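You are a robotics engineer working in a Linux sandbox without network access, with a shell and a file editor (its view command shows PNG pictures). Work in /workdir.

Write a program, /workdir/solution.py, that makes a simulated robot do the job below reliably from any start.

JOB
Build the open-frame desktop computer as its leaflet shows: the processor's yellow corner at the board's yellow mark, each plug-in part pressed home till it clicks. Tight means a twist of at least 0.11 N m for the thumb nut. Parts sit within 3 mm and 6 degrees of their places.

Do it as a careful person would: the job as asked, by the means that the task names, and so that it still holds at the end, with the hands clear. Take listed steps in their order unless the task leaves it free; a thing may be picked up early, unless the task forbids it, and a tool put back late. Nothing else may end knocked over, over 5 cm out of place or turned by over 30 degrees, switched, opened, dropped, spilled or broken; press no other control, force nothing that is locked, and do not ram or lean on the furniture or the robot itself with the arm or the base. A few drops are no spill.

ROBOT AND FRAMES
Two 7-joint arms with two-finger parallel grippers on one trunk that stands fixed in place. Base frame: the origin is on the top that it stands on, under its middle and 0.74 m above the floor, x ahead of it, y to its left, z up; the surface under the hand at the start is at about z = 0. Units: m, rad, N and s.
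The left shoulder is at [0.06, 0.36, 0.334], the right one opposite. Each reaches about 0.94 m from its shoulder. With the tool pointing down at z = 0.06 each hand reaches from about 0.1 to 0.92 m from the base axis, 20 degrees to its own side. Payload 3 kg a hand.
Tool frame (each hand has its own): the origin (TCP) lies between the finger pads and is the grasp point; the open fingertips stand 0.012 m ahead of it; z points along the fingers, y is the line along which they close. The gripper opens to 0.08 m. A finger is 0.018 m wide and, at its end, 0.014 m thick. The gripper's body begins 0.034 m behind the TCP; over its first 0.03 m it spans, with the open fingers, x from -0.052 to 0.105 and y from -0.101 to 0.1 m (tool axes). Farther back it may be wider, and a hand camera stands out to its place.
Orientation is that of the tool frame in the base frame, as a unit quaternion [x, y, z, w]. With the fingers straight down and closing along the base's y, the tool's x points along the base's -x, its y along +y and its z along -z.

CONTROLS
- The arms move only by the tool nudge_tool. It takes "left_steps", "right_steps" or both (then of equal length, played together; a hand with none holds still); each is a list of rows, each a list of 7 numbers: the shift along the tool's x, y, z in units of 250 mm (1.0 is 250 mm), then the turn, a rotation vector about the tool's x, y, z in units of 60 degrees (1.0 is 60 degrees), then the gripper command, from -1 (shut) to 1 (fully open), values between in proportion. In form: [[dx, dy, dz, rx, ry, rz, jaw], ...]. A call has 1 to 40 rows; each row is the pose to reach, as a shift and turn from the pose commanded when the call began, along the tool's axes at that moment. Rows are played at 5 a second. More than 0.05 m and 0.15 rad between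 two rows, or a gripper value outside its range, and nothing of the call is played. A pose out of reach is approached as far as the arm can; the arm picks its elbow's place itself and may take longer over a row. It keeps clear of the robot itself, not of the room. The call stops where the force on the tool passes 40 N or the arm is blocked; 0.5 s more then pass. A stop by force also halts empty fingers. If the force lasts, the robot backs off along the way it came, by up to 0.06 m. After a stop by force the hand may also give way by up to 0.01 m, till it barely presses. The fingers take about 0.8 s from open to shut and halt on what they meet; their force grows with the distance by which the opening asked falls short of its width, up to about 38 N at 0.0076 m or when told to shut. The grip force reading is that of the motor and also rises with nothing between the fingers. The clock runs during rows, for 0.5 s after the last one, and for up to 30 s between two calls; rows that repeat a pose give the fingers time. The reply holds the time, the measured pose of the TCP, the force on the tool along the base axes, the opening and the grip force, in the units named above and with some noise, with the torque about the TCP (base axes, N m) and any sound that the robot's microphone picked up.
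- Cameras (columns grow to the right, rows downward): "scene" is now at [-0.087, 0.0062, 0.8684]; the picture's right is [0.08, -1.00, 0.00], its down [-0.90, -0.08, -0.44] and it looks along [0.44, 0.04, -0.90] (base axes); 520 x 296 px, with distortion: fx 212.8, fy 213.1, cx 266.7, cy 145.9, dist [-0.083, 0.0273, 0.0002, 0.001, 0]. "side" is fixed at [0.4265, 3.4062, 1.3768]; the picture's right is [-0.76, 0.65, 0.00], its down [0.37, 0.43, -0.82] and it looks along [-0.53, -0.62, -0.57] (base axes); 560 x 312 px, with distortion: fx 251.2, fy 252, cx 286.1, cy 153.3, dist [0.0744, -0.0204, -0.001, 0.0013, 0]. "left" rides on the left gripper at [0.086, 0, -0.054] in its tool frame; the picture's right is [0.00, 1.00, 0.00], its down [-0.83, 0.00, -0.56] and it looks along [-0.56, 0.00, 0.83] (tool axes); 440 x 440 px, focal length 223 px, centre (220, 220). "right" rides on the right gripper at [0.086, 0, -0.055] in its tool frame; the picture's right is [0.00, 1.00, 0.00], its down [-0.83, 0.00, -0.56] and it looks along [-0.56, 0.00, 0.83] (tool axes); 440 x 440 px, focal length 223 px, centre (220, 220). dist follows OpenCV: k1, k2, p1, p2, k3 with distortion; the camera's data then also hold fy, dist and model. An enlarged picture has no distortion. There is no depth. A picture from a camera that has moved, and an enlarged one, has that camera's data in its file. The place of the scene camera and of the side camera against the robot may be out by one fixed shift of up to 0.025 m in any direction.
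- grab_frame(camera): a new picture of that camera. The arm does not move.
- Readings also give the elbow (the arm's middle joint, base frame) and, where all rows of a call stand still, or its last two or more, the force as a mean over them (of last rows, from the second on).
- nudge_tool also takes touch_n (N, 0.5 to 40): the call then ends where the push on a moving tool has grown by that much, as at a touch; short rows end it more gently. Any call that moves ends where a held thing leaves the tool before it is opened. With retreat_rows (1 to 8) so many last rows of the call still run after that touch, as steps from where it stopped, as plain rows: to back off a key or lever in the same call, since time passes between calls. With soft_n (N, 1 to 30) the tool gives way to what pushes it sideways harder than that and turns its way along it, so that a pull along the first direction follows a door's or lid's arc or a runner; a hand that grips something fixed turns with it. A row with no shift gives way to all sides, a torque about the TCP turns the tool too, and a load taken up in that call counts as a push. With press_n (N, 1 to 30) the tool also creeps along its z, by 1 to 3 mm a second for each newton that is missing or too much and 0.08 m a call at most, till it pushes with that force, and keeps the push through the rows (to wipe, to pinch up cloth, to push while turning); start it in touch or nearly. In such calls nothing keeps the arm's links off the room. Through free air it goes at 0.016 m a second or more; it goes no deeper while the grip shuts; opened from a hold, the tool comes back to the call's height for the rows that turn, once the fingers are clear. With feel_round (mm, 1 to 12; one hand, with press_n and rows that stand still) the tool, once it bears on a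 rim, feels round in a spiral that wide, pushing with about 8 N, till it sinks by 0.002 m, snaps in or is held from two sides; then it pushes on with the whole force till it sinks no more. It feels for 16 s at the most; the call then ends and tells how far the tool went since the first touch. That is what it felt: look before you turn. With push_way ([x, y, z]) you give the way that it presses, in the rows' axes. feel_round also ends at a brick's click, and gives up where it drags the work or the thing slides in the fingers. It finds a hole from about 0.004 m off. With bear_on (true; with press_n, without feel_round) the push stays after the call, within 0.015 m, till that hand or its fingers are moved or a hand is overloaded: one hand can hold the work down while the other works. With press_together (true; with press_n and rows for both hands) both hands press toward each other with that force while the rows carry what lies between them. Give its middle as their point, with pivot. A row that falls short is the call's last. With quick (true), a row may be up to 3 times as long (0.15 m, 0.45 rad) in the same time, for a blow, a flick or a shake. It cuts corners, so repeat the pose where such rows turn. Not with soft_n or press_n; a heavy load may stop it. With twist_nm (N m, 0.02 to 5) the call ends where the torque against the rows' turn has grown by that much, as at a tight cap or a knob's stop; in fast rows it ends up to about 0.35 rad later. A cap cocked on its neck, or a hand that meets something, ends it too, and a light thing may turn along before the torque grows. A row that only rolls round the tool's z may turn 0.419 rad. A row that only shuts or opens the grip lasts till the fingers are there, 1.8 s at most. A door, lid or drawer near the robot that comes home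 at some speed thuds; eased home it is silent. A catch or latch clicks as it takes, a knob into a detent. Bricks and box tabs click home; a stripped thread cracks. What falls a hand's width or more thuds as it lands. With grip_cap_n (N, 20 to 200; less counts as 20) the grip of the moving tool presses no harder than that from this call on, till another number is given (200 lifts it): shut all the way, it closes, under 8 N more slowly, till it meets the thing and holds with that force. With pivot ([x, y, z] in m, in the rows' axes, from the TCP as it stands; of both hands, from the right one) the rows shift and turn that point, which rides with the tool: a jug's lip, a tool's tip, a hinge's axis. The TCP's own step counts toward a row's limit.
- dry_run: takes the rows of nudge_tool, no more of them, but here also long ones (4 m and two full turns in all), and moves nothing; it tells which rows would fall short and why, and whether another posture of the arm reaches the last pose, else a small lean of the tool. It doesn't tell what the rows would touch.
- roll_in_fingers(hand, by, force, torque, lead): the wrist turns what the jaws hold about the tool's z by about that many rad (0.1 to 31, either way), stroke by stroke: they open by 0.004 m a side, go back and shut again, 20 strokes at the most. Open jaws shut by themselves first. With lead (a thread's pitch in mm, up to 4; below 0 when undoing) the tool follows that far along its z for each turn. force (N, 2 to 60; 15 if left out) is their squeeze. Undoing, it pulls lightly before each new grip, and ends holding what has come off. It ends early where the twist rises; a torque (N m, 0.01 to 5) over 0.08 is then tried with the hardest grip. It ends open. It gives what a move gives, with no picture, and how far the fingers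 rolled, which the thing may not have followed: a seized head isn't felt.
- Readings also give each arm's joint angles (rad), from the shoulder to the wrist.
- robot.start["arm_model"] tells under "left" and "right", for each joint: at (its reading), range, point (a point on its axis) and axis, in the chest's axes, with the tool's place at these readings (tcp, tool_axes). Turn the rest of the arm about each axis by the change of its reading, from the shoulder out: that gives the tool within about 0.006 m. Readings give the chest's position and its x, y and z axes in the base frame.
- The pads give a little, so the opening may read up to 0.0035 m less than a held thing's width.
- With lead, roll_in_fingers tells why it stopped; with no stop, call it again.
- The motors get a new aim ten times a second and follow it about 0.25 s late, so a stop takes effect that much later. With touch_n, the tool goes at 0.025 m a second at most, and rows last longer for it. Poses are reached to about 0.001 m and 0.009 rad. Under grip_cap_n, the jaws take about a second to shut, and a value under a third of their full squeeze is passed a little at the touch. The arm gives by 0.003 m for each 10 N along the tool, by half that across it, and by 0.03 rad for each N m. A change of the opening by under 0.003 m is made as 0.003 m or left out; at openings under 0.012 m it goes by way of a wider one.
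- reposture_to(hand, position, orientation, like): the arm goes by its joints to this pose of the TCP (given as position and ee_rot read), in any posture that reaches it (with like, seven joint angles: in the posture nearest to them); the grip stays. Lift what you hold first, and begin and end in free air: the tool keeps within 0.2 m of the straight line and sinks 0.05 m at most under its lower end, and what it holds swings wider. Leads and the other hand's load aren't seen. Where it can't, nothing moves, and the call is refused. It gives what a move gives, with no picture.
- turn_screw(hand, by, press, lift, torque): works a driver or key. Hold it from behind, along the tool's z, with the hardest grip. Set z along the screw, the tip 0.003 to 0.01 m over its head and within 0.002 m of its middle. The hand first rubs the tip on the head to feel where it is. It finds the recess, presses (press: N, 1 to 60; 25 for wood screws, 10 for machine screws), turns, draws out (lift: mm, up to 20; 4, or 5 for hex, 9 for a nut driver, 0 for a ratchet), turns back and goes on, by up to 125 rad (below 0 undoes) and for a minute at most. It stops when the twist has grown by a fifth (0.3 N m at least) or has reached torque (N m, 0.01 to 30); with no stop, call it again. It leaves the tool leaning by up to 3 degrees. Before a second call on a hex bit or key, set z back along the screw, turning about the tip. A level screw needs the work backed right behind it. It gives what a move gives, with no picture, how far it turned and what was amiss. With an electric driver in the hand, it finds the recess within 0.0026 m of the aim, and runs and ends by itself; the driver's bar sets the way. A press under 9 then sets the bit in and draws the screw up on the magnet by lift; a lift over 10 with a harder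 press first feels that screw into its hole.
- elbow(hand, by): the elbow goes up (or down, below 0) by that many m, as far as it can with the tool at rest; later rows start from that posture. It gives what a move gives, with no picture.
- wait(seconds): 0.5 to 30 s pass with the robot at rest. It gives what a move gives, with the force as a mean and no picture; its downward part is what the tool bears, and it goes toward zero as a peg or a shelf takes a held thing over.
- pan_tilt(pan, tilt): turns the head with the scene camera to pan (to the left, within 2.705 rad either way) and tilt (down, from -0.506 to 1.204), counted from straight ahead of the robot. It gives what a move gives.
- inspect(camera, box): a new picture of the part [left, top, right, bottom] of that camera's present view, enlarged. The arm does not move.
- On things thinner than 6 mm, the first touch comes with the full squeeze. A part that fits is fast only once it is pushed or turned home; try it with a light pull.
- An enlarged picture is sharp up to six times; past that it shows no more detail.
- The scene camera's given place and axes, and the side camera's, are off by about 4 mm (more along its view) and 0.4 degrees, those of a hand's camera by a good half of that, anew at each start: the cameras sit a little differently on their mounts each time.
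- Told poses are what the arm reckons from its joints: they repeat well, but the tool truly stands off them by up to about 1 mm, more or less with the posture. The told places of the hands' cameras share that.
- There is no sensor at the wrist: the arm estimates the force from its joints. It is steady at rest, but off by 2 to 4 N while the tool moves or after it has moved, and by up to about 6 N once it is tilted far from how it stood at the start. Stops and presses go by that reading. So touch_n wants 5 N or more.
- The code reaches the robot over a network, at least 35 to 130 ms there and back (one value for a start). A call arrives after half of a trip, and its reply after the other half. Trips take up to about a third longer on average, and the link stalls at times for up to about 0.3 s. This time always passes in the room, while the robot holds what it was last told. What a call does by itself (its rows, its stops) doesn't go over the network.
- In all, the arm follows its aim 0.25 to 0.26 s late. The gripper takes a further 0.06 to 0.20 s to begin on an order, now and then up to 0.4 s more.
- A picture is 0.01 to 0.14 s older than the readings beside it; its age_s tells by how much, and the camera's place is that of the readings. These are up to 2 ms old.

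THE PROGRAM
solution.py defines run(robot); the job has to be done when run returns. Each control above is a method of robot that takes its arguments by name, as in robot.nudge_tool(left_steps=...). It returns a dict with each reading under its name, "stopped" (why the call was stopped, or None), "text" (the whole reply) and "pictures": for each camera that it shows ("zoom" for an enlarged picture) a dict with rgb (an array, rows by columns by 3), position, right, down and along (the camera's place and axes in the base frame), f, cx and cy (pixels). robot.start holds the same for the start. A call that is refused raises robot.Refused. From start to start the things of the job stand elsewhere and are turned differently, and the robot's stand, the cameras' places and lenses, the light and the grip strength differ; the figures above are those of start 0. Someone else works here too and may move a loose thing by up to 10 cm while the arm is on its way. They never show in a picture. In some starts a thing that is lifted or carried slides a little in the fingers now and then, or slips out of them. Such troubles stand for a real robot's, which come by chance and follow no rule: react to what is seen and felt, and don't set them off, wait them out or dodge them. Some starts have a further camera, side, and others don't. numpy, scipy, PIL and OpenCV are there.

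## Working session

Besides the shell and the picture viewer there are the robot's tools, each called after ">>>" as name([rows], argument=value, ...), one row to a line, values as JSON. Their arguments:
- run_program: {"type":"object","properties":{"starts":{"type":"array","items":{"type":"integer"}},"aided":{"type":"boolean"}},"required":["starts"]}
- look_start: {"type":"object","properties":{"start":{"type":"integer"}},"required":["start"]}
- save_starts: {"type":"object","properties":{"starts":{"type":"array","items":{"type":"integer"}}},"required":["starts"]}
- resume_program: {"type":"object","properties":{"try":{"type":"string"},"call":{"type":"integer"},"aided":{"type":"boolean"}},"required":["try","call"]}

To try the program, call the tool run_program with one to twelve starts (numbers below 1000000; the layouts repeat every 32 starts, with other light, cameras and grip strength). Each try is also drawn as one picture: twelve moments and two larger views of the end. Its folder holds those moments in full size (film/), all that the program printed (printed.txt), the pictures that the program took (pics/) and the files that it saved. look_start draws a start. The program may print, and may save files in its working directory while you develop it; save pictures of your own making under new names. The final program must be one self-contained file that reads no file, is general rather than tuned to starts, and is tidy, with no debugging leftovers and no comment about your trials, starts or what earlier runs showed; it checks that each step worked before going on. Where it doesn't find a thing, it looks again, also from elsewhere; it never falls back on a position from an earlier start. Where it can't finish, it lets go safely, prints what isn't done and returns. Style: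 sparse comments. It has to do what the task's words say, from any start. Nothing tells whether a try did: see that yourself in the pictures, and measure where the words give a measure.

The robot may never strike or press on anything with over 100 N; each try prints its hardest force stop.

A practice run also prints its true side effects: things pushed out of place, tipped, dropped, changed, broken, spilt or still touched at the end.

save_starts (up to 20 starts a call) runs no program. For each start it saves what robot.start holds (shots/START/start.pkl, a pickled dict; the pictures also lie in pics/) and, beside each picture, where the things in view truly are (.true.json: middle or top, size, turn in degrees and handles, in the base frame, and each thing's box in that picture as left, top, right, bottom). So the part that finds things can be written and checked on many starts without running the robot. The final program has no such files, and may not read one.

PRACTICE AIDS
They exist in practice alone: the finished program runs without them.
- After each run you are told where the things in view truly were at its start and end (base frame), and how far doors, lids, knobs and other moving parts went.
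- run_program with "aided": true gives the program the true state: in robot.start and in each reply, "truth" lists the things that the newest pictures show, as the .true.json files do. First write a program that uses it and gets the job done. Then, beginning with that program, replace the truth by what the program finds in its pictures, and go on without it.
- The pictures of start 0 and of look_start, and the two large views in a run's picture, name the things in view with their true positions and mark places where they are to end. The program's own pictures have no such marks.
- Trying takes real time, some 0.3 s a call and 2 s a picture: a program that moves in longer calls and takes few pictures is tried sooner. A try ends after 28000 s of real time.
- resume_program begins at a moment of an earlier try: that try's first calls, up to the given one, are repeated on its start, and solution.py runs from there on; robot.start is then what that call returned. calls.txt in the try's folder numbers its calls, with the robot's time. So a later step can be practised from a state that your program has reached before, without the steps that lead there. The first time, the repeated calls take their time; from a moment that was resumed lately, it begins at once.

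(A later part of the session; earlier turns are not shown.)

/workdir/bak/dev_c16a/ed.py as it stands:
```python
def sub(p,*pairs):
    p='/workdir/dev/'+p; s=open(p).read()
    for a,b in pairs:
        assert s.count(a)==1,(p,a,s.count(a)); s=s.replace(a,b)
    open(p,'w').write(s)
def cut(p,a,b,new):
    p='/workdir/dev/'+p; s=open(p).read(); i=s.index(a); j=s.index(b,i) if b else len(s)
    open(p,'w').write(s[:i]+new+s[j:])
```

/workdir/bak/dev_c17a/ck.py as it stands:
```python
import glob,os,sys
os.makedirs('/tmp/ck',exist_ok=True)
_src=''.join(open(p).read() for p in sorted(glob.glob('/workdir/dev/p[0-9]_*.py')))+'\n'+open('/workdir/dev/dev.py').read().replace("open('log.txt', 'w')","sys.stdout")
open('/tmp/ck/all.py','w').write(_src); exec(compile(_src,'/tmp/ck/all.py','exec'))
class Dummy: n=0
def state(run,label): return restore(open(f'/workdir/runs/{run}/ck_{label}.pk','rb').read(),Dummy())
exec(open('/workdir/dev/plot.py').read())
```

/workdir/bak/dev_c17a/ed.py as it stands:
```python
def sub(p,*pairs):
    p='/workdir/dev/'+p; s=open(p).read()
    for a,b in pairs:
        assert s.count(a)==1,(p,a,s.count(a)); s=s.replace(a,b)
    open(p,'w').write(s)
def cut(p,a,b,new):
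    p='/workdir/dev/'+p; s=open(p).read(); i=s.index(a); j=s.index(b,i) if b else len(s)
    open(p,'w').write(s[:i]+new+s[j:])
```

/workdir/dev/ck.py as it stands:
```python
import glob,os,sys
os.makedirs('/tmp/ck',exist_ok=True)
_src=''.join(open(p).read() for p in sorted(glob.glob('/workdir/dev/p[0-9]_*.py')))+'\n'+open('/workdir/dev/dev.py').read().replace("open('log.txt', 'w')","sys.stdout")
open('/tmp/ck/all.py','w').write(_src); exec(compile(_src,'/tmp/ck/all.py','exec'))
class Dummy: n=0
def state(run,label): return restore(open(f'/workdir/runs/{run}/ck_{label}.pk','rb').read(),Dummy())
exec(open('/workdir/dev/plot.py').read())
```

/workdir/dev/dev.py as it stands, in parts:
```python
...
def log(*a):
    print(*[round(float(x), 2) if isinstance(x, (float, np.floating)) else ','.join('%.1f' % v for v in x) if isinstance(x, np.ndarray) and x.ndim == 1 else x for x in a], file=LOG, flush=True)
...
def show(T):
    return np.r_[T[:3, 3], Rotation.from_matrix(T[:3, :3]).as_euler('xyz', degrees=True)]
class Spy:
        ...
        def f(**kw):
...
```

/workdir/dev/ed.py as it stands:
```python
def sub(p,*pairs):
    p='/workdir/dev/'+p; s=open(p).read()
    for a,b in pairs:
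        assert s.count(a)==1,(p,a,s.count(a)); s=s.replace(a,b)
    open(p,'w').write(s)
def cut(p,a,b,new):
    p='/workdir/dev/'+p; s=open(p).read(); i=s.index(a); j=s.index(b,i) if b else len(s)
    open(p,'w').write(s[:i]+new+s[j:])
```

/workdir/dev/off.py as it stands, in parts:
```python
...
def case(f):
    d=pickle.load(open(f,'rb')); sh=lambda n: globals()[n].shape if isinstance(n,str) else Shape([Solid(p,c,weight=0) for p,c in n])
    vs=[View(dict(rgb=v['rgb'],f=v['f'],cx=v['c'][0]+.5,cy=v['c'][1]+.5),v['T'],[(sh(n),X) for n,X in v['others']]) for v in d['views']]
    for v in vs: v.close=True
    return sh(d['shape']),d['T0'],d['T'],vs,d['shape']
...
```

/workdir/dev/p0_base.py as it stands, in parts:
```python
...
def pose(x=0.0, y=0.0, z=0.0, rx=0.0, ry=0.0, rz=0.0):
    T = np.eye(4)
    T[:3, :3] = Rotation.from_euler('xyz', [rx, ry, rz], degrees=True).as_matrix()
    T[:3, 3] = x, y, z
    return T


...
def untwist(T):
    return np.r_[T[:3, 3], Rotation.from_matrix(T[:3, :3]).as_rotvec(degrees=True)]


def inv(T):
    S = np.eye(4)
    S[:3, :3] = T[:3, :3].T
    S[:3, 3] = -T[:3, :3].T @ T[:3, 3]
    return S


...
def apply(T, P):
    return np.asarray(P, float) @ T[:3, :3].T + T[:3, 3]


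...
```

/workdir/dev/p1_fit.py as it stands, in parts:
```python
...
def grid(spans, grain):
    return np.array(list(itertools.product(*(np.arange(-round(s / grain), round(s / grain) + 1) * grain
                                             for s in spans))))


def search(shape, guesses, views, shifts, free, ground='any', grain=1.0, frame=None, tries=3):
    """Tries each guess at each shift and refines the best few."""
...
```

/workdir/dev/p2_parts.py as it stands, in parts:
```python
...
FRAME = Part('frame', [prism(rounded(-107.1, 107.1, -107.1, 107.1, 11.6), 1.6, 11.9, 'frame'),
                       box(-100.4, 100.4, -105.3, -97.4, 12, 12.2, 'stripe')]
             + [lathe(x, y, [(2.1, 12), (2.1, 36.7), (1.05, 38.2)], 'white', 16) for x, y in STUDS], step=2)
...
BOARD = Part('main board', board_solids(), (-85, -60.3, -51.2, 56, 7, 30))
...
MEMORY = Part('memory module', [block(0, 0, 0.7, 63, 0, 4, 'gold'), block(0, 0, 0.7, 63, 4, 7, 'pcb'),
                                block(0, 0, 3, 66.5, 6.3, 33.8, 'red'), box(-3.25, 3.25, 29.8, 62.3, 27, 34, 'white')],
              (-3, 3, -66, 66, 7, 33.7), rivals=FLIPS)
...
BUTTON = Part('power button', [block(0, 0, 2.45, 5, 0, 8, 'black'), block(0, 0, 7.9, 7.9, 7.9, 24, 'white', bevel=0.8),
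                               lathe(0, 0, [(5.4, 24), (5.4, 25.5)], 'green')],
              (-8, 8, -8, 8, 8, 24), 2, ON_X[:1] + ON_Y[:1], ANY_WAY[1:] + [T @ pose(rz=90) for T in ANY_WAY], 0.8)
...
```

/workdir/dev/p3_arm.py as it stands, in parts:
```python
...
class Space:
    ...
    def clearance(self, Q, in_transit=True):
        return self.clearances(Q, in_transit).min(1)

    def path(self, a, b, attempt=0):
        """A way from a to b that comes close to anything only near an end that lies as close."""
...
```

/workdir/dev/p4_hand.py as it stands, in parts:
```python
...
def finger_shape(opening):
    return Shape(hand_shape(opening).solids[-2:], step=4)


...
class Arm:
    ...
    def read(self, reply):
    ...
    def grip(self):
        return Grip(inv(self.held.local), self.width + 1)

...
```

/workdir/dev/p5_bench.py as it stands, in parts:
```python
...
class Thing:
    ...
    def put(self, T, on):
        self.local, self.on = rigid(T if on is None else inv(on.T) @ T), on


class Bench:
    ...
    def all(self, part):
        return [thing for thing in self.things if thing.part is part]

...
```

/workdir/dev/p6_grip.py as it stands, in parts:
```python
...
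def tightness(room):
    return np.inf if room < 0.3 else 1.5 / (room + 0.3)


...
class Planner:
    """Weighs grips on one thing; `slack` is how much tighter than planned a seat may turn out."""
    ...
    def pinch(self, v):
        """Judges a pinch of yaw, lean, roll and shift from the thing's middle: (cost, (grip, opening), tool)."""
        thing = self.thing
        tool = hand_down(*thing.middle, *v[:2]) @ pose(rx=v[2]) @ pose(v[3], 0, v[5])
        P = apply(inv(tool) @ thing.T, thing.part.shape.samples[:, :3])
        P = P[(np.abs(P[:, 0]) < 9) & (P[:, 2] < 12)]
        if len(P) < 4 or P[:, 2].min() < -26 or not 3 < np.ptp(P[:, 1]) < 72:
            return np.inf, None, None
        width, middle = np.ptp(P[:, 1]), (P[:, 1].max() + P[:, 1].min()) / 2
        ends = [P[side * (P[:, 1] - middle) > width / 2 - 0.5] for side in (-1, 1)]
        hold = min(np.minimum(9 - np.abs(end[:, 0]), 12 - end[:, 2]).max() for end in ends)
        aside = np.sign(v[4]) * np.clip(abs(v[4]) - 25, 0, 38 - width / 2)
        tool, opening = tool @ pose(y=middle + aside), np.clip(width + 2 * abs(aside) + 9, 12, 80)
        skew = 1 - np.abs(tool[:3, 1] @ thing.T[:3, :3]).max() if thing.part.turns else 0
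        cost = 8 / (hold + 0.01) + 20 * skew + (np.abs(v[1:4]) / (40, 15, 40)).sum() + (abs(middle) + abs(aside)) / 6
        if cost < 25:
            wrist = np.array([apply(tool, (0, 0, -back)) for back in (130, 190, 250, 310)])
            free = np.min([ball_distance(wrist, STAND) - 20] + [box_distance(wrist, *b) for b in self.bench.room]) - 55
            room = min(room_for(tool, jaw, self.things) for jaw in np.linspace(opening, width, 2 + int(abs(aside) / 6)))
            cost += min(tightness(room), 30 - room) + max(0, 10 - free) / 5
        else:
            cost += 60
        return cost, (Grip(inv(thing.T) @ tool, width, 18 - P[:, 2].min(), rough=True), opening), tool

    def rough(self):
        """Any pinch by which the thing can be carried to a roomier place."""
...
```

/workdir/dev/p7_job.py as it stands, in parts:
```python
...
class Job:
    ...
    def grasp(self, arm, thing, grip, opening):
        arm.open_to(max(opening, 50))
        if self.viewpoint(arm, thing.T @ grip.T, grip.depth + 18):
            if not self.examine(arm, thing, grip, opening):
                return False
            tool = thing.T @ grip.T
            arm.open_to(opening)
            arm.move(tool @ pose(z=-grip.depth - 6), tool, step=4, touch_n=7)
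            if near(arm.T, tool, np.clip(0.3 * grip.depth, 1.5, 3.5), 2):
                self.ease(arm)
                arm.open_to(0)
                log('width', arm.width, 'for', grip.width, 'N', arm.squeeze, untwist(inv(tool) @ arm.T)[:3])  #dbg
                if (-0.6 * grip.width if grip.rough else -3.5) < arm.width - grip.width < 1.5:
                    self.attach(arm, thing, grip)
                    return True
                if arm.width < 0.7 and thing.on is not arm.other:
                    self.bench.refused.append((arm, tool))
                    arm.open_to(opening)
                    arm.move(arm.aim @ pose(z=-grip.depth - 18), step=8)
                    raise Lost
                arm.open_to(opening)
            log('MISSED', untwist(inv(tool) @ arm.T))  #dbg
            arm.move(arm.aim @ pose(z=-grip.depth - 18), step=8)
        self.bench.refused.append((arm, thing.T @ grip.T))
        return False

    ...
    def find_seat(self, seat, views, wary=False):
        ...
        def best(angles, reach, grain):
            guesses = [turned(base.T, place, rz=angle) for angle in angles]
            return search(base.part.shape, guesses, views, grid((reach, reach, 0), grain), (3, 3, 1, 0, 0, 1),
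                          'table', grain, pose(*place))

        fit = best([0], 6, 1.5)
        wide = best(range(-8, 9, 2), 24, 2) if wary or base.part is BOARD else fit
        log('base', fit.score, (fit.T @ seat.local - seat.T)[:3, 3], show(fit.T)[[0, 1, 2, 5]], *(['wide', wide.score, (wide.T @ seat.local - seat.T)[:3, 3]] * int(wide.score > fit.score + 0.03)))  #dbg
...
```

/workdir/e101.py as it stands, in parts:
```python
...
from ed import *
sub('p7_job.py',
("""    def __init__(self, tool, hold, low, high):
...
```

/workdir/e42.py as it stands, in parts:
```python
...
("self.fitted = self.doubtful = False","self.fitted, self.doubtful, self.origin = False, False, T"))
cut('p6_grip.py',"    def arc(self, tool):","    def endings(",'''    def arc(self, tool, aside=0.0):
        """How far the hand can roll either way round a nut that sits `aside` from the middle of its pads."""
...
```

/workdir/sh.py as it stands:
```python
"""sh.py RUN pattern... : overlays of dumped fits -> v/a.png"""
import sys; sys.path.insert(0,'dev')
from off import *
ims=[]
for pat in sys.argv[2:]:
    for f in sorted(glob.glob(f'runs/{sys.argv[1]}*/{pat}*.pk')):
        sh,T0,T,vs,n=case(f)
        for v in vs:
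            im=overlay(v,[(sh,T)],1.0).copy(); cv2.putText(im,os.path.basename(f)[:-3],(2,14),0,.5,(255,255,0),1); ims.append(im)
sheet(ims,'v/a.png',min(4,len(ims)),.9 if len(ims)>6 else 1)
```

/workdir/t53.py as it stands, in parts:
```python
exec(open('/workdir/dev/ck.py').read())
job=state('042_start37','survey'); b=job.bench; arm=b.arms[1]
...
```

```bash
cd /workdir; f() { grep -v -E '^(    option|pinches|meetings|push |  rivals)' | cut -c1-165; }; echo 70; tac runs/046_start70/log.txt | grep -m1 -B0 -A60 '== checkpoint 2' | tac | f | head -42; echo 78; grep -A200 '== checkpoint 1 ' runs/046_start78/log.txt | f | sed -n '12,42p'
```

```text
70
leads power button 8.0,220.2,139.8,7.9,90.0 7.3,220.2,139.8,7.9,90.0 6.9,221.0,139.8,7.9,90.0 6.6,220.0,139.7,7.9,90.0 6.5,220.0,139.7,7.9,90.0 6.5,219.5,139.2,7.9,9
FOUND power button 0.77 209.4,132.3,7.8,-90.0,-0.0,-55.1 219.9,139.6,7.8
plan power button 8.57 right grip 0.0,-4.3,8.8,-90.0,90.0,0.0 depth 15.7 open 32.0 216.7,137.3,12.1,-180.0,0.0,-145.1 0.0,0.0,29.5,180.0,0.0,180.0
locate power button 0.8 0.37 208.9,132.6,9.2,-89.8,0.0,-56.1 moved -0.4,0.1,1.4,0.1,-0.1,-1.0
locate power button 0.73 0.32 209.0,132.6,9.0,-89.6,0.0,-55.9 moved 0.1,-0.0,-0.1,0.1,-0.2,0.2
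room 2.13
width 15.2 for 16.0 N 33.3 0.1,-0.2,0.2
regard power button 0.63 0.6,-0.1,0.1,0.0 0.62 0.2,-0.1,0.3,0.0 
regard power button 0.73 0.0,-0.0,0.0,0.0 0.73 0.0,-0.0,0.0,0.0 
locate power button 0.61 0.31 373.2,-4.9,331.7,-52.0,11.7,-46.7 moved 1.4,1.0,-0.5,0.6,0.9,-1.2
room 6.0
width 17.8 for 16.0 N 33.1 -0.2,-1.1,0.2
MISSED -0.2,-0.6,0.3,-0.2,-0.1,0.1
regard power button 0.59 -0.8,0.2,-0.6,-0.0 0.62 -0.3,0.1,-0.9,-0.0 
locate power button 0.63 0.34 436.7,-10.2,273.9,-58.7,-7.4,-25.1 moved 0.7,-0.7,-0.4,-2.0,-3.5,5.8
room 6.0
width 14.8 for 16.0 N 33.3 0.3,-0.1,-0.1
regard power button 0.48 0.5,0.1,-0.2,0.0 0.49 0.5,0.1,-0.3,0.0 
regard power button 0.48 0.5,0.1,-0.2,0.0 0.59 -1.0,0.1,-0.4,7.3 
base 0.49 0.6,-0.2,-0.4 363.6,-43.7,30.1,-89.3
regard power button 0.55 0.3,0.1,-0.1,0.0 0.55 0.3,0.1,-0.1,0.0 
base 0.45 -0.0,0.0,-0.3 363.6,-43.7,29.8,-89.3
regard power button 0.53 -0.0,-0.0,0.0,0.0 0.53 -0.0,-0.0,-0.0,0.0 
rise 0.0 depth 5.5
#1773 nudge_tool {'touch_n': 7} z 68.2 F -0.9,0.6,2.9 Mz -0.12 w 14.8 stopped in row 6 (left hand): TOUCH (on line)
lowered 0 0 0.6,-0.3,6.6 2.1
#1779 nudge_tool {} z 61.6 F -1.9,2.1,9.4 Mz -0.14 w 14.8 heard: snap
pushed 0.3,-0.2,-0.0
== checkpoint 2 call 1783 t 3361.2 real 3029
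78
FOUND graphics card 0.88 531.8,415.4,15.8,89.6,0.2,27.8 562.5,392.0,8.4
plan graphics card 6.43 left grip 55.8,-0.2,37.5,-90.0,0.0,-180.0 depth 14 open 73.0 598.6,408.2,15.7,-179.6,-0.2,-152.2 5.4,-7.6,56.0,180.0,0.0,0.0
locate graphics card 0.89 0.08 531.5,416.6,17.1,89.6,0.1,27.9 moved -0.2,1.3,1.3,0.1,-0.1,0.1
locate graphics card 0.77 0.25 531.5,416.1,17.8,89.9,-0.0,28.1 moved 0.1,-0.3,0.6,0.3,0.0,0.3
room 6.0
width 56.8 for 57.0 N 33.2 -0.3,-0.7,-0.1
regard graphics card 0.84 -0.1,0.1,0.1,-0.1 0.84 -0.1,0.1,0.1,-0.1 
regard graphics card 0.84 0.1,-0.1,0.1,-0.0 0.84 0.1,-0.1,0.1,-0.0 
locate graphics card 0.62 0.26 436.5,32.4,258.4,23.0,15.2,-39.4 moved 2.0,1.6,2.2,5.4,-3.9,-2.3
room 6.0
width 20.5 for 18.8 N 32.4 -0.5,0.6,0.4
MISSED -0.4,-0.3,0.6,0.1,0.1,0.1
regard graphics card 0.35 -0.0,-0.6,0.4,-0.1 0.57 -4.2,0.7,3.2,-0.1 SLID
locate graphics card 0.6 0.19 352.9,26.5,270.9,46.4,40.9,18.2 moved 3.3,5.9,-1.0,2.5,1.6,-2.2
room 6.0
regard graphics card 0.36 -0.2,0.3,0.2,-0.8 0.35 -2.2,-0.3,1.4,-2.3 
regard graphics card 0.36 -0.2,0.3,0.2,-0.8 0.42 7.9,-0.3,1.6,-2.3 
locate graphics card 0.53 0.22 424.3,37.2,272.0,44.1,30.4,-16.9 moved -1.3,1.4,1.8,1.6,0.6,-0.8
room 6.0
width 22.4 for 18.8 N 33.1 -0.1,1.0,0.6
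MISSED 0.3,-0.2,-0.2,-0.1,-0.0,0.2
regard graphics card 0.32 0.2,0.1,-0.2,-1.1 0.36 -0.2,0.6,10.8,3.3 
regard graphics card 0.32 0.2,0.1,-0.2,-1.1 0.34 -2.4,0.8,11.3,2.4 
locate graphics card 0.54 0.29 390.3,27.0,317.5,39.5,-1.5,-51.7 moved -1.3,-2.9,0.4,-3.4,3.1,-1.8
room 6.0
width 20.8 for 18.8 N 33.0 -0.2,0.8,-0.1
MISSED -0.5,-0.5,0.3,0.1,-0.1,0.0
PUT DOWN graphics card
#2002 nudge_tool {'touch_n': 6} z 17.9 F 1.2,-0.5,-0.4 Mz 0.08 w 56.8 stopped in row 9 (left hand): TOUCH (on line)
LOST graphics card 545.7,435.4,25.1,97.2,0.4,-3.4
leads graphics card 10.3,553.5,398.9,9.4,90.0 8.4,553.3,400.1,9.4,90.0 7.5,553.8,399.7,9.4,90.0 4.5,553.0,400.0,9.4,90.0 3.8,553.5,400.4,9.4,90.0 3.4,559.1,402.3,9.4
```

```bash
cd /workdir; f() { grep -v -E '^(    option|pinches|meetings|push |  rivals)' | cut -c1-200; }; echo 68; grep -A200 '== checkpoint 1 ' runs/046_start68/log.txt | f | head -24; echo 78; grep -A60 '== checkpoint 16 ' runs/046_start78/log.txt | f | grep -v '^#' | head -50
```

```text
68
== checkpoint 1 call 1423 t 2321.3 real 1825
plan graphics card 7.46 right grip 55.8,-0.2,37.5,90.0,0.0,0.0 depth 14 open 73.0 261.2,-537.2,16.8,-180.0,0.0,-165.6 5.4,-7.6,56.0,180.0,0.0,180.0
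locate graphics card 0.83 0.29 325.9,-559.7,17.3,90.4,0.0,-165.9 moved 1.4,-0.0,0.0,-0.4,-0.1,-0.3
glide failed right 262.5,-536.8,48.8,-179.6,0.0,-165.9 True
plan graphics card 8.21 right grip 81.0,-0.2,37.5,90.0,0.0,0.0 depth 14 open 73.0 238.1,-543.1,16.8,-179.6,0.0,-165.9 18.0,-7.6,56.0,180.0,0.0,180.0
locate graphics card 0.83 0.35 325.9,-559.6,17.3,90.9,-0.1,-165.8 moved -0.0,-0.0,-0.3,-0.5,0.0,0.1
glide failed right 238.1,-542.7,48.7,-179.1,-0.1,-165.8 True
plan graphics card 9.29 right grip 68.4,8.3,37.5,90.0,0.0,0.0 depth 5.5 open 73.0 250.3,-540.0,25.1,-179.1,-0.1,-165.8 18.0,-7.6,56.0,180.0,0.0,180.0
locate graphics card 0.86 0.34 325.9,-559.4,17.6,91.1,-0.0,-165.8 moved 0.1,0.2,0.1,-0.2,-0.1,0.0
glide failed right 250.3,-539.3,48.7,-178.9,-0.0,-165.8 True
excess 2.76 2 rough 1.92
plan graphics card 1.92 right grip 18.9,0.6,33.0,88.8,0.5,0.6 depth 19.79 open 75.18 299.5,-532.1,17.6,179.9,-0.6,-165.2 None
locate graphics card 0.78 0.41 326.3,-559.4,17.5,91.0,-0.5,-165.7 moved 0.2,-0.0,0.1,-0.0,0.4,0.0
#1457 reposture_to REFUSED it found no way there; nothing moved
#1459 reposture_to REFUSED it found no way there; nothing moved
#1460 reposture_to REFUSED it found no way there; nothing moved
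#1461 reposture_to REFUSED it found no way there; nothing moved
#1462 reposture_to REFUSED it found no way there; nothing moved
#1463 reposture_to REFUSED it found no way there; nothing moved
#1464 reposture_to REFUSED it found no way there; nothing moved
#1465 reposture_to REFUSED it found no way there; nothing moved
#1466 reposture_to REFUSED it found no way there; nothing moved
glide failed right 300.5,-532.1,55.4,179.8,-1.0,-165.2 False
excess 2.74 -1 rough 2.03
78
== checkpoint 16 call 266 t 327.0 real 274
plan main board 2.3 right grip -72.7,2.4,20.0,180.0,0.0,-90.0 depth 22 open 40.7 338.8,386.3,43.0,180.0,-0.0,170.6 None
locate main board 0.5 0.22 323.2,316.9,24.8,-0.2,0.1,-99.6 moved -1.3,1.9,1.8,0.1,0.2,-0.2
locate main board 0.5 0.27 322.9,316.8,24.6,-0.2,-0.2,-99.8 moved -0.3,-0.0,-0.2,-0.3,0.1,-0.2
room 6.0
width 24.8 for 24.7 N 32.8 -0.3,0.2,0.3
regard main board 0.52 0.5,-0.0,0.3,-0.5 0.52 0.4,-0.0,0.6,-0.3 
base 0.86 6.0,0.9,-0.0 359.9,32.3,-0.0,-89.4
regard main board 0.5 0.0,0.0,-0.0,-0.1 0.51 -0.0,-0.0,0.0,-0.1 
regard main board 0.5 0.0,0.0,-0.0,-0.1 0.51 -0.1,-0.0,0.0,-0.0 
base 0.56 4.2,1.4,-1.6 364.1,33.6,-1.6,-89.0
regard main board 0.54 0.1,0.0,0.0,-0.1 0.54 0.1,0.0,0.0,-0.1 
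rise 0.0 depth 22.0
lowered 0 0 -0.2,0.4,9.7 1.0
lowered 1.3 0 -0.4,-0.7,9.5 -0.1
lowered -1.3 0 -0.8,1.7,9.9 2.6
lowered 0 1.2 -1.4,0.3,9.5 -0.2
lowered 0 -1.2 0.4,0.7,9.4 2.0
lowered 2.6 0 -0.8,-1.8,14.1 1.5
lowered -2.6 0 -0.1,2.1,10.2 -0.1
find base 0.76 354.4,30.2,-1.6,0.1,-0.0,-88.8
base 0.86 3.0,2.7,-0.0 357.4,32.9,-1.6,-89.2
regard main board 0.34 0.2,-0.0,-0.1,-0.8 0.51 -0.0,-0.1,-0.1,-4.4 SLID
base 0.89 -5.5,0.7,-0.9 351.9,33.6,-2.5,-89.0
regard main board 0.48 -0.0,0.0,-0.0,-0.1 0.49 -0.0,0.0,-0.0,-0.1 
regard main board 0.48 -0.0,0.0,-0.0,-0.1 0.48 -0.0,0.0,-0.0,-0.1 
side look 1.27 462.2,284.4,219.7,180.0,8.0,66.3
  base 0.58 0.6,-0.3,1.6
  part 0.59 0.2,-0.0,3.4,0.4
base 0.74 2.8,-0.5,0.2 354.7,33.1,-2.3,-89.0
regard main board 0.33 -0.5,0.0,-0.2,0.2 0.46 0.1,-0.0,-3.1,-0.9 SLID
regard main board 0.46 0.1,-0.0,-3.1,-0.9 0.53 -0.1,0.0,-3.2,-0.5 
base 0.8 -3.1,0.3,-1.4 351.6,33.4,-3.7,-88.9
regard main board 0.48 -0.1,0.0,-0.2,0.4 0.49 -0.3,0.1,-0.0,1.3 
regard main board 0.48 -0.1,0.0,-0.2,0.4 0.49 -0.3,0.1,-0.1,1.4 
side look 1.27 459.9,285.1,218.5,180.0,8.0,66.7
  base 0.59 1.7,-0.1,3.0
  part 0.61 0.8,0.0,4.9,0.5
rise 0.0 depth 18.0
lowered 0 0 -0.3,0.3,11.4 2.3
lowered 1.3 0 -0.4,-0.2,10.9 2.2
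lowered -1.3 0 -0.2,1.2,11.6 0.7
lowered 0 1.2 -1.2,0.5,11.8 1.1
lowered 0 -1.2 1.2,-0.3,-0.1 2.6
== checkpoint 15 call 378 t 478.5 real 398
plan thumb nut 6.65 left grip 0.0,0.0,14.0,180.0,0.0,180.0 depth 8 open 32.0 324.5,197.7,14.0,-180.0,0.0,140.0 None
locate thumb nut 0.58 0.13 324.9,199.4,-0.5,0.0,-0.0,-40.0 moved 0.5,1.6,-0.5,0.0,-0.0,-0.0
locate thumb nut 0.67 0.22 324.7,199.4,0.7,-0.0,-0.1,-40.0 moved -0.2,0.0,1.2,-0.1,-0.0,0.0
room 3.53
```

```bash
cd /workdir; ls runs/046_start78 | grep -E '^(2[7-9]|3[0-4])[0-9]_base' | tr '\n' ' '; python3 sh.py 046_start78 '2[7-9]?_base' '3[0-3]?_base'; for d in runs/04[56]_start*; do echo "${d#runs/} $(grep -B60 '== checkpoint 15' $d/log.txt | grep -A60 '== checkpoint 16' | grep -E '^(base|lowered)' | cut -d' ' -f1-4 | sed 's/^base//; s/lowered 0 0/L/' | awk '{print $1, $2}' | head -4| paste -s -d'|')"; done
```

```text
288_base.pk 294_base.pk 330_base.pk 336_base.pk 347_base.pk 045_start64 0.83 -1.5,0.2,0.0|0.87 2.1,0.4,-0.1|L -0.5,0.3,-0.2
045_start65 0.85 0.0,-0.1,-0.0|0.91 -0.4,0.3,-1.9|L 0.3,0.6,1.7
045_start67 0.91 -0.0,0.1,0.0|0.93 -0.8,0.4,-2.8|L 0.5,0.3,2.9
045_start69 0.86 0.0,0.1,0.0|0.83 -0.5,0.5,1.4|L 0.2,-0.3,-0.7
045_start71 0.69 0.2,6.0,-0.0|0.68 0.2,-6.1,-1.7|L 0.1,-0.1,2.6
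045_start73 0.82 -1.5,-0.0,-0.0|0.88 1.4,0.1,0.7|L -0.2,0.5,-0.5
045_start75 0.84 -3.0,-0.2,-0.0|0.82 2.1,0.7,-1.6|L 0.2,0.7,1.8
045_start77 0.9 1.5,-1.6,-0.0|0.78 -1.6,0.0,1.3|L -0.3,-0.0,-1.7
046_start103 0.66 0.1,1.5,-0.0|0.65 -0.1,-2.4,-0.9|L 0.3,-0.3,1.1
046_start66 0.45 -1.5,-0.2,0.0|0.48 -4.5,-0.1,0.0|0.7 3.1,-0.3,-0.6|L 0.0,0.1,1.9
046_start68 0.86 -3.0,-0.0,-0.0|0.91 2.3,-0.1,3.0|L -0.2,0.2,-1.7
046_start70 0.84 3.0,-0.2,-0.0|0.87 -3.8,0.5,-1.0|L 0.1,0.8,2.0
046_start74 0.91 0.5,0.1,0.1|0.92 -0.6,0.2,0.6|L -0.4,0.4,-0.1
046_start76 0.58 1.5,-0.3,-0.0|0.69 -1.1,0.6,-0.8|L 0.0,0.2,1.9
046_start78 0.86 6.0,0.9,-0.0|0.56 4.2,1.4,-1.6|L -0.2,0.4,9.7|lowered 1.3
046_start79 0.54 1.1,1.7,-0.0|0.48 -0.5,-1.3,0.2|L -0.4,0.4,0.2
```

View /workdir/v/a.png

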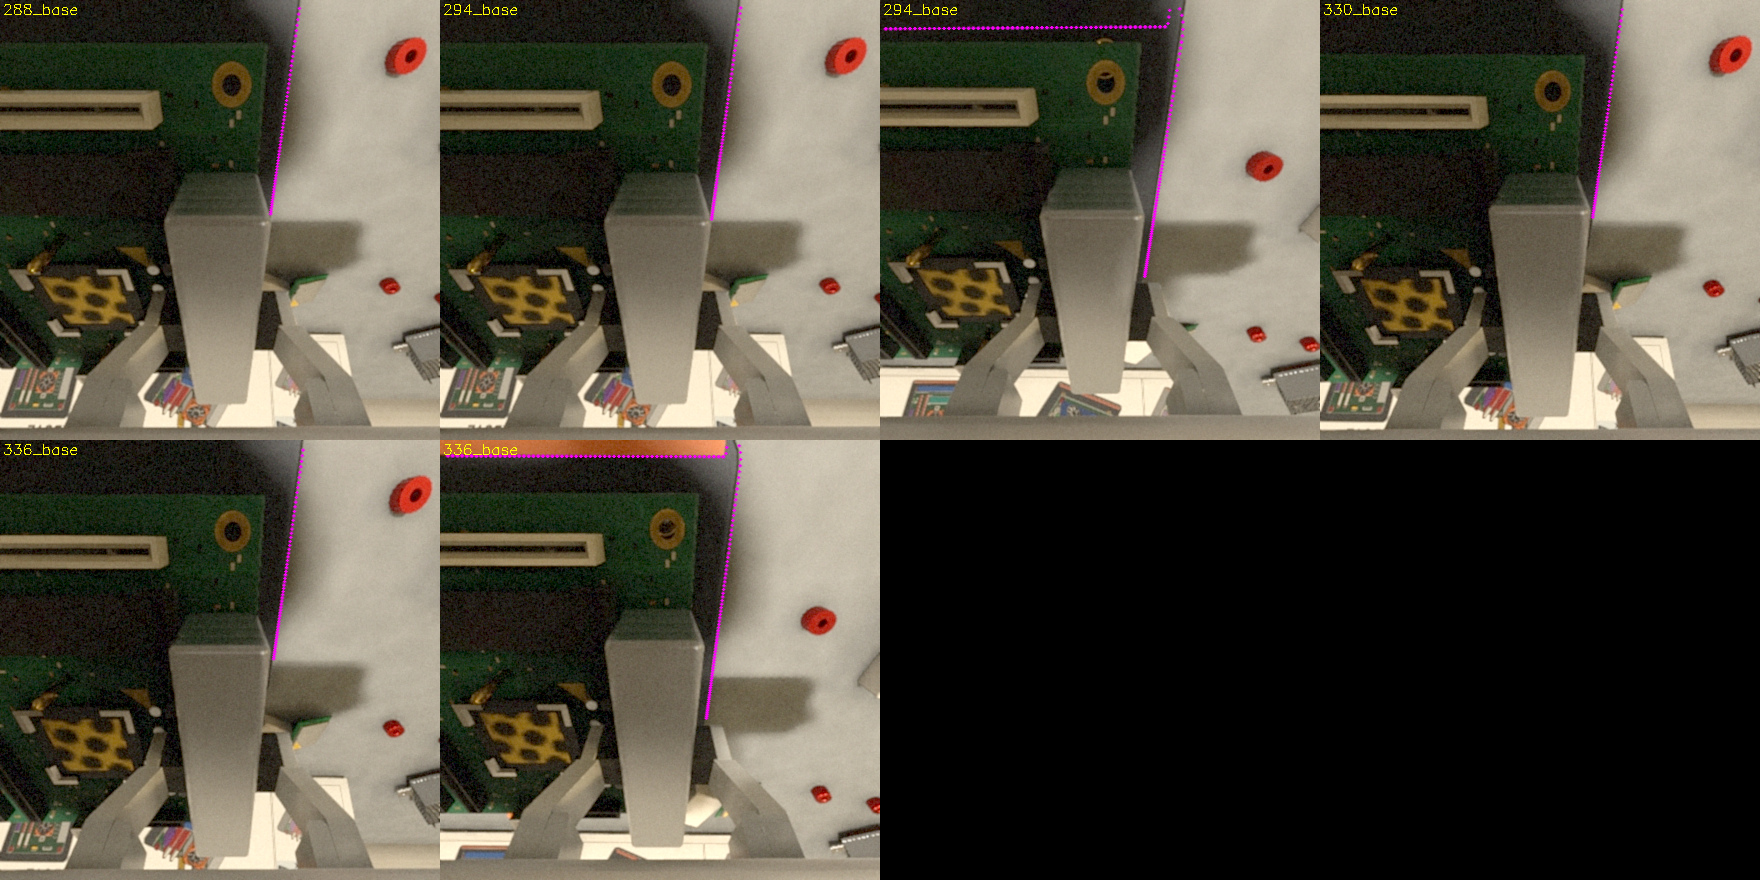

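```bash
cd /workdir; cat > t_fr.py <<'E'
import sys; sys.path.insert(0,'dev')
from off import *
import re
def one(T,views,zf,lead):
    place=apply(T,(0,0,29))
    def best(reach): return search(FRAME.shape,[T],views,grid((reach,reach,0),1.5),(3,3,zf,0,0,1),'table',1.5,pose(*place))
    a,b=best(0),best(6)
    return b if b.score>a.score+lead else a
for d in sorted(glob.glob('runs/04[56]_start*')):
    c=[int(m) for m in re.findall(r'== checkpoint 1[56] call (\d+)',open(d+'/log.txt').read())]
    fs=sorted(glob.glob(d+'/*_base.pk'),key=lambda f:int(os.path.basename(f).split('_')[0]))
    num=lambda f:int(os.path.basename(f).split('_')[0])
    mine=[case(f) for f in fs if c[0]<num(f)<c[1]][:2]
    ref=[case(f) for f in fs if num(f)>c[1]][1][2]
    out=''
    for zf,lead in((1,-1),(1,.05),(.1,.05),(.3,.05)):
        T=mine[0][1]
        for m in mine: f=one(T,m[3],zf,lead); T=f.T
        e=untwist(inv(ref)@T@pose(z=29)); out+=' | %.2f %5.1f %5.1f %5.1f %4.1f'%(f.score,*e[[0,1,2,5]])
    e=untwist(inv(ref)@mine[0][1]@pose(z=29))
    print(d[14:].ljust(3),'prior %5.1f %5.1f %5.1f %4.1f'%tuple(e[[0,1,2,5]]),out)
E
python3 t_fr.py
```

```text
64  prior   1.3  -0.5   0.3  0.3  | 0.87   0.6   0.1   0.2  0.1 | 0.87   0.6   0.1   0.2  0.1 | 0.87   0.6   0.1   0.3  0.1 | 0.87   0.6   0.1   0.3  0.1
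65  prior  -0.2  -0.2   0.2  0.3  | 0.91  -0.4  -0.6  -1.7  0.1 | 0.91  -0.4  -0.6  -1.7  0.1 | 0.90   0.1  -0.4   0.2  0.1 | 0.90   0.0  -0.4  -0.0  0.1
67  prior   0.7   0.5  -0.2 -0.1  | 0.93   0.2  -0.2  -3.1  0.1 | 0.93   0.2  -0.2  -3.1  0.1 | 0.84   0.9   0.1  -0.3  0.1 | 0.85   0.8   0.1  -0.5  0.1
69  prior   0.3   0.8  -0.1  0.1  | 0.83  -0.3   0.2   1.3  0.2 | 0.83  -0.3   0.2   1.3  0.2 | 0.83  -0.7   0.0  -0.1  0.2 | 0.83  -0.7   0.0   0.1  0.2
71  prior  -0.5   0.5  -0.5 -0.3  | 0.68  -0.1   0.5  -2.2  0.3 | 0.68  -0.9   1.0   1.8  0.2 | 0.66  -1.5   0.7  -0.5  0.2 | 0.66  -1.5   0.7  -0.3  0.2
73  prior  -0.1  -0.6  -0.1  0.0  | 0.88  -0.1  -0.8   0.6 -0.1 | 0.88  -0.1  -0.8   0.6 -0.1 | 0.87  -0.3  -0.9  -0.1 -0.1 | 0.87  -0.3  -0.9   0.0 -0.1
75  prior   0.6   0.2  -0.8  0.1  | 0.82   0.1  -0.6  -2.5  0.2 | 0.82   0.1  -0.6  -2.5  0.2 | 0.78   0.4  -0.4  -0.8  0.3 | 0.78   0.4  -0.4  -0.9  0.3
77  prior  -1.0   0.4  -0.1  0.1  | 0.78   0.6   0.3   1.2  0.4 | 0.79   0.6   0.3   1.2  0.4 | 0.79   0.3   0.2  -0.1  0.4 | 0.79   0.4   0.2   0.1  0.4
103 prior  -0.5   1.4   0.2  0.1  | 0.65  -0.5   0.5  -0.8  0.3 | 0.72  -0.5   0.5  -0.7  0.3 | 0.71  -0.3   0.7   0.2  0.4 | 0.71  -0.3   0.7   0.1  0.4
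66  prior  -0.3  -1.2   0.1 -0.0  | 0.70  -0.8   0.1  -0.5  0.2 | 0.70  -0.9   0.1  -0.6  0.2 | 0.71  -0.7   0.2   0.1  0.2 | 0.71  -0.7   0.2   0.0  0.2
68  prior  -0.1   0.7  -0.5 -0.1  | 0.91   0.1   0.0   2.5  0.0 | 0.91   0.1   0.0   2.5  0.1 | 0.86  -0.6  -0.4  -0.4  0.0 | 0.87  -0.6  -0.3  -0.2  0.0
70  prior  -0.0   0.1  -0.6  0.0  | 0.87  -0.3  -0.8  -1.6  0.2 | 0.87  -0.3  -0.8  -1.6  0.2 | 0.86  -0.0  -0.6  -0.6  0.2 | 0.86  -0.1  -0.6  -0.7  0.2
74  prior   0.7  -0.2  -1.0  0.2  | 0.92   0.4  -0.3  -0.3 -0.0 | 0.92   0.4  -0.3  -0.3 -0.0 | 0.92   0.4  -0.3  -0.9 -0.1 | 0.92   0.3  -0.3  -0.8 -0.1
76  prior   0.6   0.1  -1.0  0.1  | 0.69   0.3   0.5  -1.8  0.0 | 0.69   0.2   0.5  -1.8  0.0 | 0.69   0.4   0.4  -1.0  0.0 | 0.69   0.4   0.4  -1.1  0.0
78  prior   0.6   0.2   0.2 -0.2  | 0.56  -1.4  10.4  -1.4 -0.5 | 0.86  -1.5   0.2  -1.5 -0.4 | 0.79  -1.2   0.2   0.2 -0.3 | 0.78  -1.2   0.2   0.0 -0.3
79  prior   0.4  -0.1   0.4  0.4  | 0.48  -0.1  -0.5   0.6 -0.0 | 0.47   0.1   0.9   1.7  0.0 | 0.47  -1.0   1.5   0.4 -0.0 | 0.47  -0.7   1.4   0.5  0.0
```

```bash
cd /workdir; cat > e.py <<'E'
import sys; sys.path.insert(0,'dev')
from ed import *
sub('p7_job.py',
("""            return search(base.part.shape, guesses, views, grid((reach, reach, 0), grain), (3, 3, 1, 0, 0, 1),
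                          'table', grain, pose(*place))

        fit = best([0], 6, 1.5)
""","""            free = (3, 3, 0.3 if seat.part is BOARD else 1, 0, 0, 1)
            return search(base.part.shape, guesses, views, grid((reach, reach, 0), grain), free,
                          'table', grain, pose(*place))

        fit = best([0], 6, 1.5)
        if seat.part is BOARD:  # the held board may hide all but one straight edge of the frame
            unmoved = best([0], 0, 1.5)
            fit = fit if fit.score > unmoved.score + 0.05 else unmoved
"""),
("""                if (-0.6 * grip.width if grip.rough else -3.5) < arm.width - grip.width < 1.5:
""","""                askew = 4 if thing.on is arm.other else 1.5
                if (-0.6 * grip.width if grip.rough else -3.5) < arm.width - grip.width < askew:
"""))
E
python3 e.py; f() { grep -v -E '^(    option|pinches|meetings|push |  rivals|#.*TOUCH)' | cut -c1-150; }; echo 67; grep -A90 '== checkpoint 7 ' runs/045_start67/log.txt | f | head -38 | tail -32; echo 78;  grep -A60 '== checkpoint 7 ' runs/046_start78/log.txt | f | head -22 | tail -16; echo 79;  grep -A90 '== checkpoint 6 ' runs/046_start79/log.txt | f | head -4;  grep -A90 '== checkpoint 5 ' runs/046_start79/log.txt | f | head -40
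```

```text
67
regard heat sink 0.56 -0.1,0.0,0.2,0.1 0.57 -0.2,0.0,0.3,0.1 
base 0.39 0.0,0.9,-1.2 296.0,53.3,27.5,-87.8
regard heat sink 0.47 -0.2,0.0,0.0,0.1 0.55 -0.2,-0.0,-0.0,0.9 
regard heat sink 0.47 -0.2,0.0,0.0,0.1 0.4 -10.6,0.1,8.4,0.2 
base 0.38 -0.0,-0.2,0.4 295.9,53.1,27.9,-87.8
regard heat sink 0.51 -0.0,-0.1,-0.0,0.2 0.51 -0.0,-0.1,-0.1,0.3 
rise 0.0 depth 22.0
lowered 0 0 -0.4,-0.0,2.7 0.7
#1496 nudge_tool {} z 60.7 F -6.0,1.3,8.3 Mz -0.06 w 55.9 heard: snap
pushed -0.2,0.4,1.6
== checkpoint 6 call 1500 t 2654.5 real 2177
plan fan 3.21 left grip 0.0,0.0,15.0,180.0,0.0,180.0 depth 11 open 72.0 482.0,-75.2,15.1,180.0,0.0,166.3 None
locate fan 0.76 0.36 480.7,-77.0,0.6,-0.1,-0.0,-13.6 moved -1.3,-1.8,0.5,-0.1,-0.0,0.1
locate fan 0.64 0.41 480.6,-77.1,0.8,0.0,0.1,-13.6 moved -0.1,-0.1,0.2,0.1,0.1,0.1
room 4.56
width 55.1 for 56.0 N 28.4 0.1,-0.3,-0.1
regard fan 0.56 0.1,-0.0,0.3,-0.2 0.57 -0.0,-0.0,0.4,-0.3 
base 0.36 0.2,0.5,-0.4 296.2,53.5,27.5,-87.5
regard fan 0.71 -0.0,0.0,0.2,0.1 0.71 -0.1,0.0,0.2,0.1 
base 0.33 0.3,-2.7,-0.3 296.5,50.8,27.2,-87.5
regard fan 0.66 0.2,-0.0,-0.1,0.1 0.67 0.2,-0.0,-0.2,0.2 
rise 0.0 depth 10.5
lowered 0 0 -0.5,0.7,7.8 0.0
pushed -0.2,-0.0,7.8
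lowered 1.3 0 -1.0,-0.1,7.8 1.4
pushed -0.9,-0.1,7.7
lowered -1.3 0 1.2,-0.5,7.6 -0.2
pushed 1.2,-0.5,7.6
lowered 0 1.2 0.2,1.5,7.5 1.3
pushed 0.2,1.3,7.5
lowered 0 -1.2 0.2,-1.2,7.6 0.5
pushed 0.3,-1.4,7.6
78
width 55.8 for 56.0 N 32.9 -0.1,-0.1,-0.1
regard heat sink 0.68 0.2,0.1,-0.6,0.2 0.68 0.3,0.1,-0.6,0.2 
base 0.52 0.2,-0.9,0.7 352.1,35.9,30.3,-89.7
regard heat sink 0.71 0.2,-0.0,-0.1,0.1 0.71 0.2,-0.0,-0.1,0.1 
base 0.52 -0.1,-0.1,0.1 352.1,35.9,30.5,-89.7
regard heat sink 0.69 0.1,0.0,-0.1,-0.1 0.7 0.0,0.0,-0.0,-0.3 
rise 0.0 depth 22.5
lowered 0 0 -0.0,-0.3,0.6 0.3
#1301 nudge_tool {} z 60.4 F -3.2,8.1,22.5 Mz 0.04 w 55.8 heard: snap
pushed 0.4,-0.4,-0.7
== checkpoint 6 call 1305 t 2306.4 real 1928
plan fan 3.49 left grip 7.6,0.0,15.0,180.0,0.0,180.0 depth 11 open 72.0 526.8,-12.8,15.1,180.0,0.0,157.2 None
locate fan 0.85 0.52 518.7,-6.9,0.7,-0.0,-0.1,-23.0 moved -1.1,3.0,0.6,-0.1,-0.1,-0.3
locate fan 0.56 0.51 518.7,-6.9,0.4,0.1,-0.2,-23.0 moved 0.0,-0.0,-0.2,0.1,-0.1,0.0
room 1.98
width 55.1 for 56.0 N 33.0 0.5,0.4,-0.9
79
== checkpoint 6 call 1143 t 1970.4 real 1496
plan memory module 4.1 left grip 0.0,-34.2,31.7,180.0,0.0,-90.0 depth 14 open 22.0 330.4,-174.9,40.8,180.0,0.0,177.8 None
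locate memory module 0.67 0.37 364.6,-175.9,6.4,-0.3,0.0,-92.2 moved 0.1,0.2,-2.7,0.0,0.3,-0.0
locate memory module 0.62 0.27 362.3,-175.8,9.4,-0.4,0.2,-92.3 moved -2.2,0.1,3.0,0.1,0.1,-0.0
== checkpoint 5 call 1207 t 2057.5 real 1566
plan memory module 9.79 left grip 0.0,0.0,42.4,180.0,0.0,-90.0 depth 3.3 open 22.0 363.1,-214.2,51.5,180.0,0.0,177.8 None
locate memory module 0.7 0.3 361.4,-214.1,8.4,0.2,0.0,-92.2 moved -1.7,0.0,-0.7,0.0,-0.2,-0.0
locate memory module 0.59 0.3 360.9,-213.9,9.2,0.0,0.0,-92.5 moved -0.5,0.2,0.8,0.0,0.2,-0.3
room 6.0
width 4.8 for 6.0 N 38.9 0.3,0.0,-0.3
regard memory module 0.72 0.5,-0.2,-0.3,0.3 0.71 0.4,-0.2,-0.4,0.4 
base 0.38 -0.1,0.3,-0.1 308.0,38.4,29.7,173.9
regard memory module 0.65 -0.0,0.0,0.0,-0.2 0.67 0.0,-0.0,0.1,-0.2 
base 0.45 0.3,-0.2,0.3 308.2,37.8,30.0,173.5
regard memory module 0.75 -0.0,0.2,0.1,-0.0 0.75 -0.0,0.3,0.0,-0.0 
side look 0.29 524.6,10.8,218.4,180.0,8.0,-6.2
  base 0.57 1.2,-0.2,0.2
  part 0.47 1.7,-0.0,-1.1,-0.8
rise 1.9 depth 4.0
lowered 0 0 -0.2,-0.1,4.1 5.0
lowered 1.3 0 -0.4,-1.0,3.5 0.3
lowered -1.3 0 -0.3,1.5,5.2 0.0
lowered 0 1.2 -1.2,0.5,4.2 5.5
lowered 0 -1.2 0.5,0.2,4.0 1.7
lowered 2.6 0 -0.6,-1.8,4.1 4.2
lowered -2.6 0 -0.4,2.9,3.9 0.3
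base 0.4 -0.5,-0.3,-0.1 307.8,37.5,29.9,173.5
regard memory module 0.64 -0.1,-0.2,-0.5,-0.0 0.64 0.0,-0.2,-0.7,-0.0 
base 0.45 -0.0,0.1,0.2 307.8,37.8,30.1,173.7
regard memory module 0.65 -0.1,-0.0,-0.1,0.1 0.66 0.0,-0.0,-0.3,0.3 
side look 0.29 523.9,9.1,218.5,180.0,8.0,-6.5
  base 0.58 2.0,-0.3,-0.1
  part 0.51 -0.1,-0.0,-0.3,-1.6
rise 3.8 depth 5.5
lowered 0 0 -0.2,0.2,3.5 -0.5
base 0.41 -0.1,0.1,-0.9 307.7,37.7,29.2,173.5
locate memory module 0.83 0.29 251.3,37.8,28.3,-0.5,-0.0,173.8 moved -0.3,-2.4,-2.9,0.5,-0.0,0.2
sits 0.0,2.3,-2.9,-0.5,-0.0,0.2
excess inf 13 rough 9.54
plan memory module 9.54 right grip 3.6,-38.7,41.4,-155.0,7.4,83.4 depth 11.35 open 17.21 251.8,76.3,70.0,-155.0,7.9,-102.9 None
locate memory module 0.71 0.67 253.1,40.7,28.4,-0.4,0.1,173.7 moved 1.8,2.9,0.1,-0.1,-0.1,-0.0
locate memory module 0.72 0.57 251.8,39.4,31.5,0.2,0.2,173.7 moved -1.3,-1.0,3.1,-0.6,-0.0,-0.0
room 3.57
width 7.6 for 8.21 N 39.0 0.8,1.7,-1.2
```

```bash
cd /workdir; cat > t_ro.py <<'E'
exec(open('/workdir/dev/ck.py').read())
job=state('046_start79',5); b=job.bench
m=[t for t in b.all(MEMORY) if not t.fitted][0]
b.board.put(pose(307.7,37.7,29.6,0,0,173.5),None)
m.put(pose(268.2,40.0,34.3,-0.4,73.7,173.5),None)
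for k in range(3):
    t=time.time(); b.refused=[(None,pose())]*k
    p=Planner(b,m).rough(); print(p.cost,p.grip and (show(p.grip.T).round(1),p.grip.width,p.opening,clearance(finger_shape(round(p.grip.width)+2),p.tool,[(MEMORY.shape,m.T)])),time.time()-t)
job=state('046_start70',3); b=job.bench
m=b.all(BUTTON)[0]
for k in range(2):
    t=time.time(); b.refused=[(None,pose())]*k
    p=Planner(b,m).rough(); print(p.cost,p.grip and (show(p.grip.T).round(1),p.grip.width,p.opening,clearance(finger_shape(round(p.grip.width)+2),p.tool,[(BUTTON.shape,m.T)])),time.time()-t)
E
python3 t_ro.py; cat > e.py <<'E'
import sys; sys.path.insert(0,'dev')
from ed import *
sub('p6_grip.py',
("""            cost += min(tightness(room), 30 - room) + max(0, 10 - free) / 5
""","""            own = clearance(finger_shape(round(width) + 3), tool @ pose(y=-aside), [(thing.part.shape, thing.T)])
            room = min(room, own + 0.3) if own < 0 else room
            cost += min(tightness(room), 30 - room) + max(0, 10 - free) / 5
"""))
E
python3 e.py; python3 t_ro.py
```

```text
pinches 7.8,7.1,9.8,10.7,11.8,9.8,12.0,21.1,7.2,21.6,12.8,9.2,7.3,12.2,8.7,8.4,8.8
7.213178947075342 (array([ -12. ,  -30.6,   36.4, -107.2,  -18.2,  -84.4]), np.float64(5.355321600956138), np.float64(14.355321600956138), np.float64(-1.1351008912731686)) 12.534785985946655
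pinches 7.8,9.1,15.1,10.1,9.4,13.7,17.1,22.5,8.9,7.7,12.2,8.7,11.6
7.914848595222862 (array([-12.2, -20.1,  36.4, 106.3,  12.6,  92.3]), np.float64(3.619897651448156), np.float64(12.619897651448156), np.float64(-1.4817352452855843)) 12.877623796463013
pinches 7.7,7.9,16.5,11.9,9.5,9.6,10.2,11.0,13.0,8.5
7.810430476488723 (array([ -11.8,   -3.7,   36.4, -106.6,  -10.3,  -86.8]), np.float64(3.084552731500601), np.float64(12.084552731500601), np.float64(-1.543565555240157)) 13.346611976623535
pinches 1.6,1.8,1.3,1.6,2.1,1.5,4.3,2.9,1.3,3.2,1.9,1.4,2.1,2.2,5.0,4.5,5.7,6.5,1.5,4.0,4.4,1.7,1.5,5.1
1.4693000523986963 (array([ 2.3,  8. , 12.7, 89.8,  0.7, -0.3]), np.float64(25.60388929488825), np.float64(34.60388929488825), np.float64(1.1958402378355135)) 23.676556825637817
pinches 1.6,1.5,1.3,3.0,3.4,1.7,3.9,5.2,4.4,4.0,3.9,7.8,2.7,6.0,1.4,4.2,6.9,4.7,3.9,3.0,2.0,4.5,1.6,10.5
1.526060230768535 (array([ 2.8,  8.3, 12.7, 89.8, -0.3, -0.7]), np.float64(25.556580720809897), np.float64(34.5565807208099), np.float64(1.215979389258667)) 21.13480257987976
pinches 19.9
20.132914289076563 (array([ -13.4,  -48.1,   38.3, -114. ,  -12.8,  -86. ]), np.float64(3.769112980097926), np.float64(12.769112980097926), np.float64(-0.05726057417551189)) 16.811428785324097
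pinches 18.7
18.90786904305532 (array([-13.3,  27. ,  35.6, 105.3,  20.1,  89. ]), np.float64(7.789067713205114), np.float64(16.789067713205114), np.float64(-0.05549732916962924)) 16.928449153900146
pinches 14.5
14.968846094995945 (array([ -7.8,  54.7,  37.7, 132. ,  -7.5,  85.3]), np.float64(11.902792773454765), np.float64(20.902792773454763), np.float64(-0.3261646750038665)) 14.633009433746338
pinches 1.6,1.8,1.3,1.6,2.1,1.5,4.3,2.9,1.3,3.2,1.9,1.4,2.1,2.2,5.0,4.5,5.7,6.5,1.5,4.0,4.4,1.7,1.5,5.1
1.4693000523986963 (array([ 2.3,  8. , 12.7, 89.8,  0.7, -0.3]), np.float64(25.60388929488825), np.float64(34.60388929488825), np.float64(1.1958402378355135)) 25.29815411567688
pinches 1.6,1.5,1.3,3.0,3.4,1.7,3.9,5.2,4.4,4.0,3.9,7.8,2.7,6.0,1.4,4.2,6.9,5.0,3.9,3.0,2.0,4.5,1.6,10.5
1.526060230768535 (array([ 2.8,  8.3, 12.7, 89.8, -0.3, -0.7]), np.float64(25.556580720809897), np.float64(34.5565807208099), np.float64(1.215979389258667)) 22.226994514465332
```

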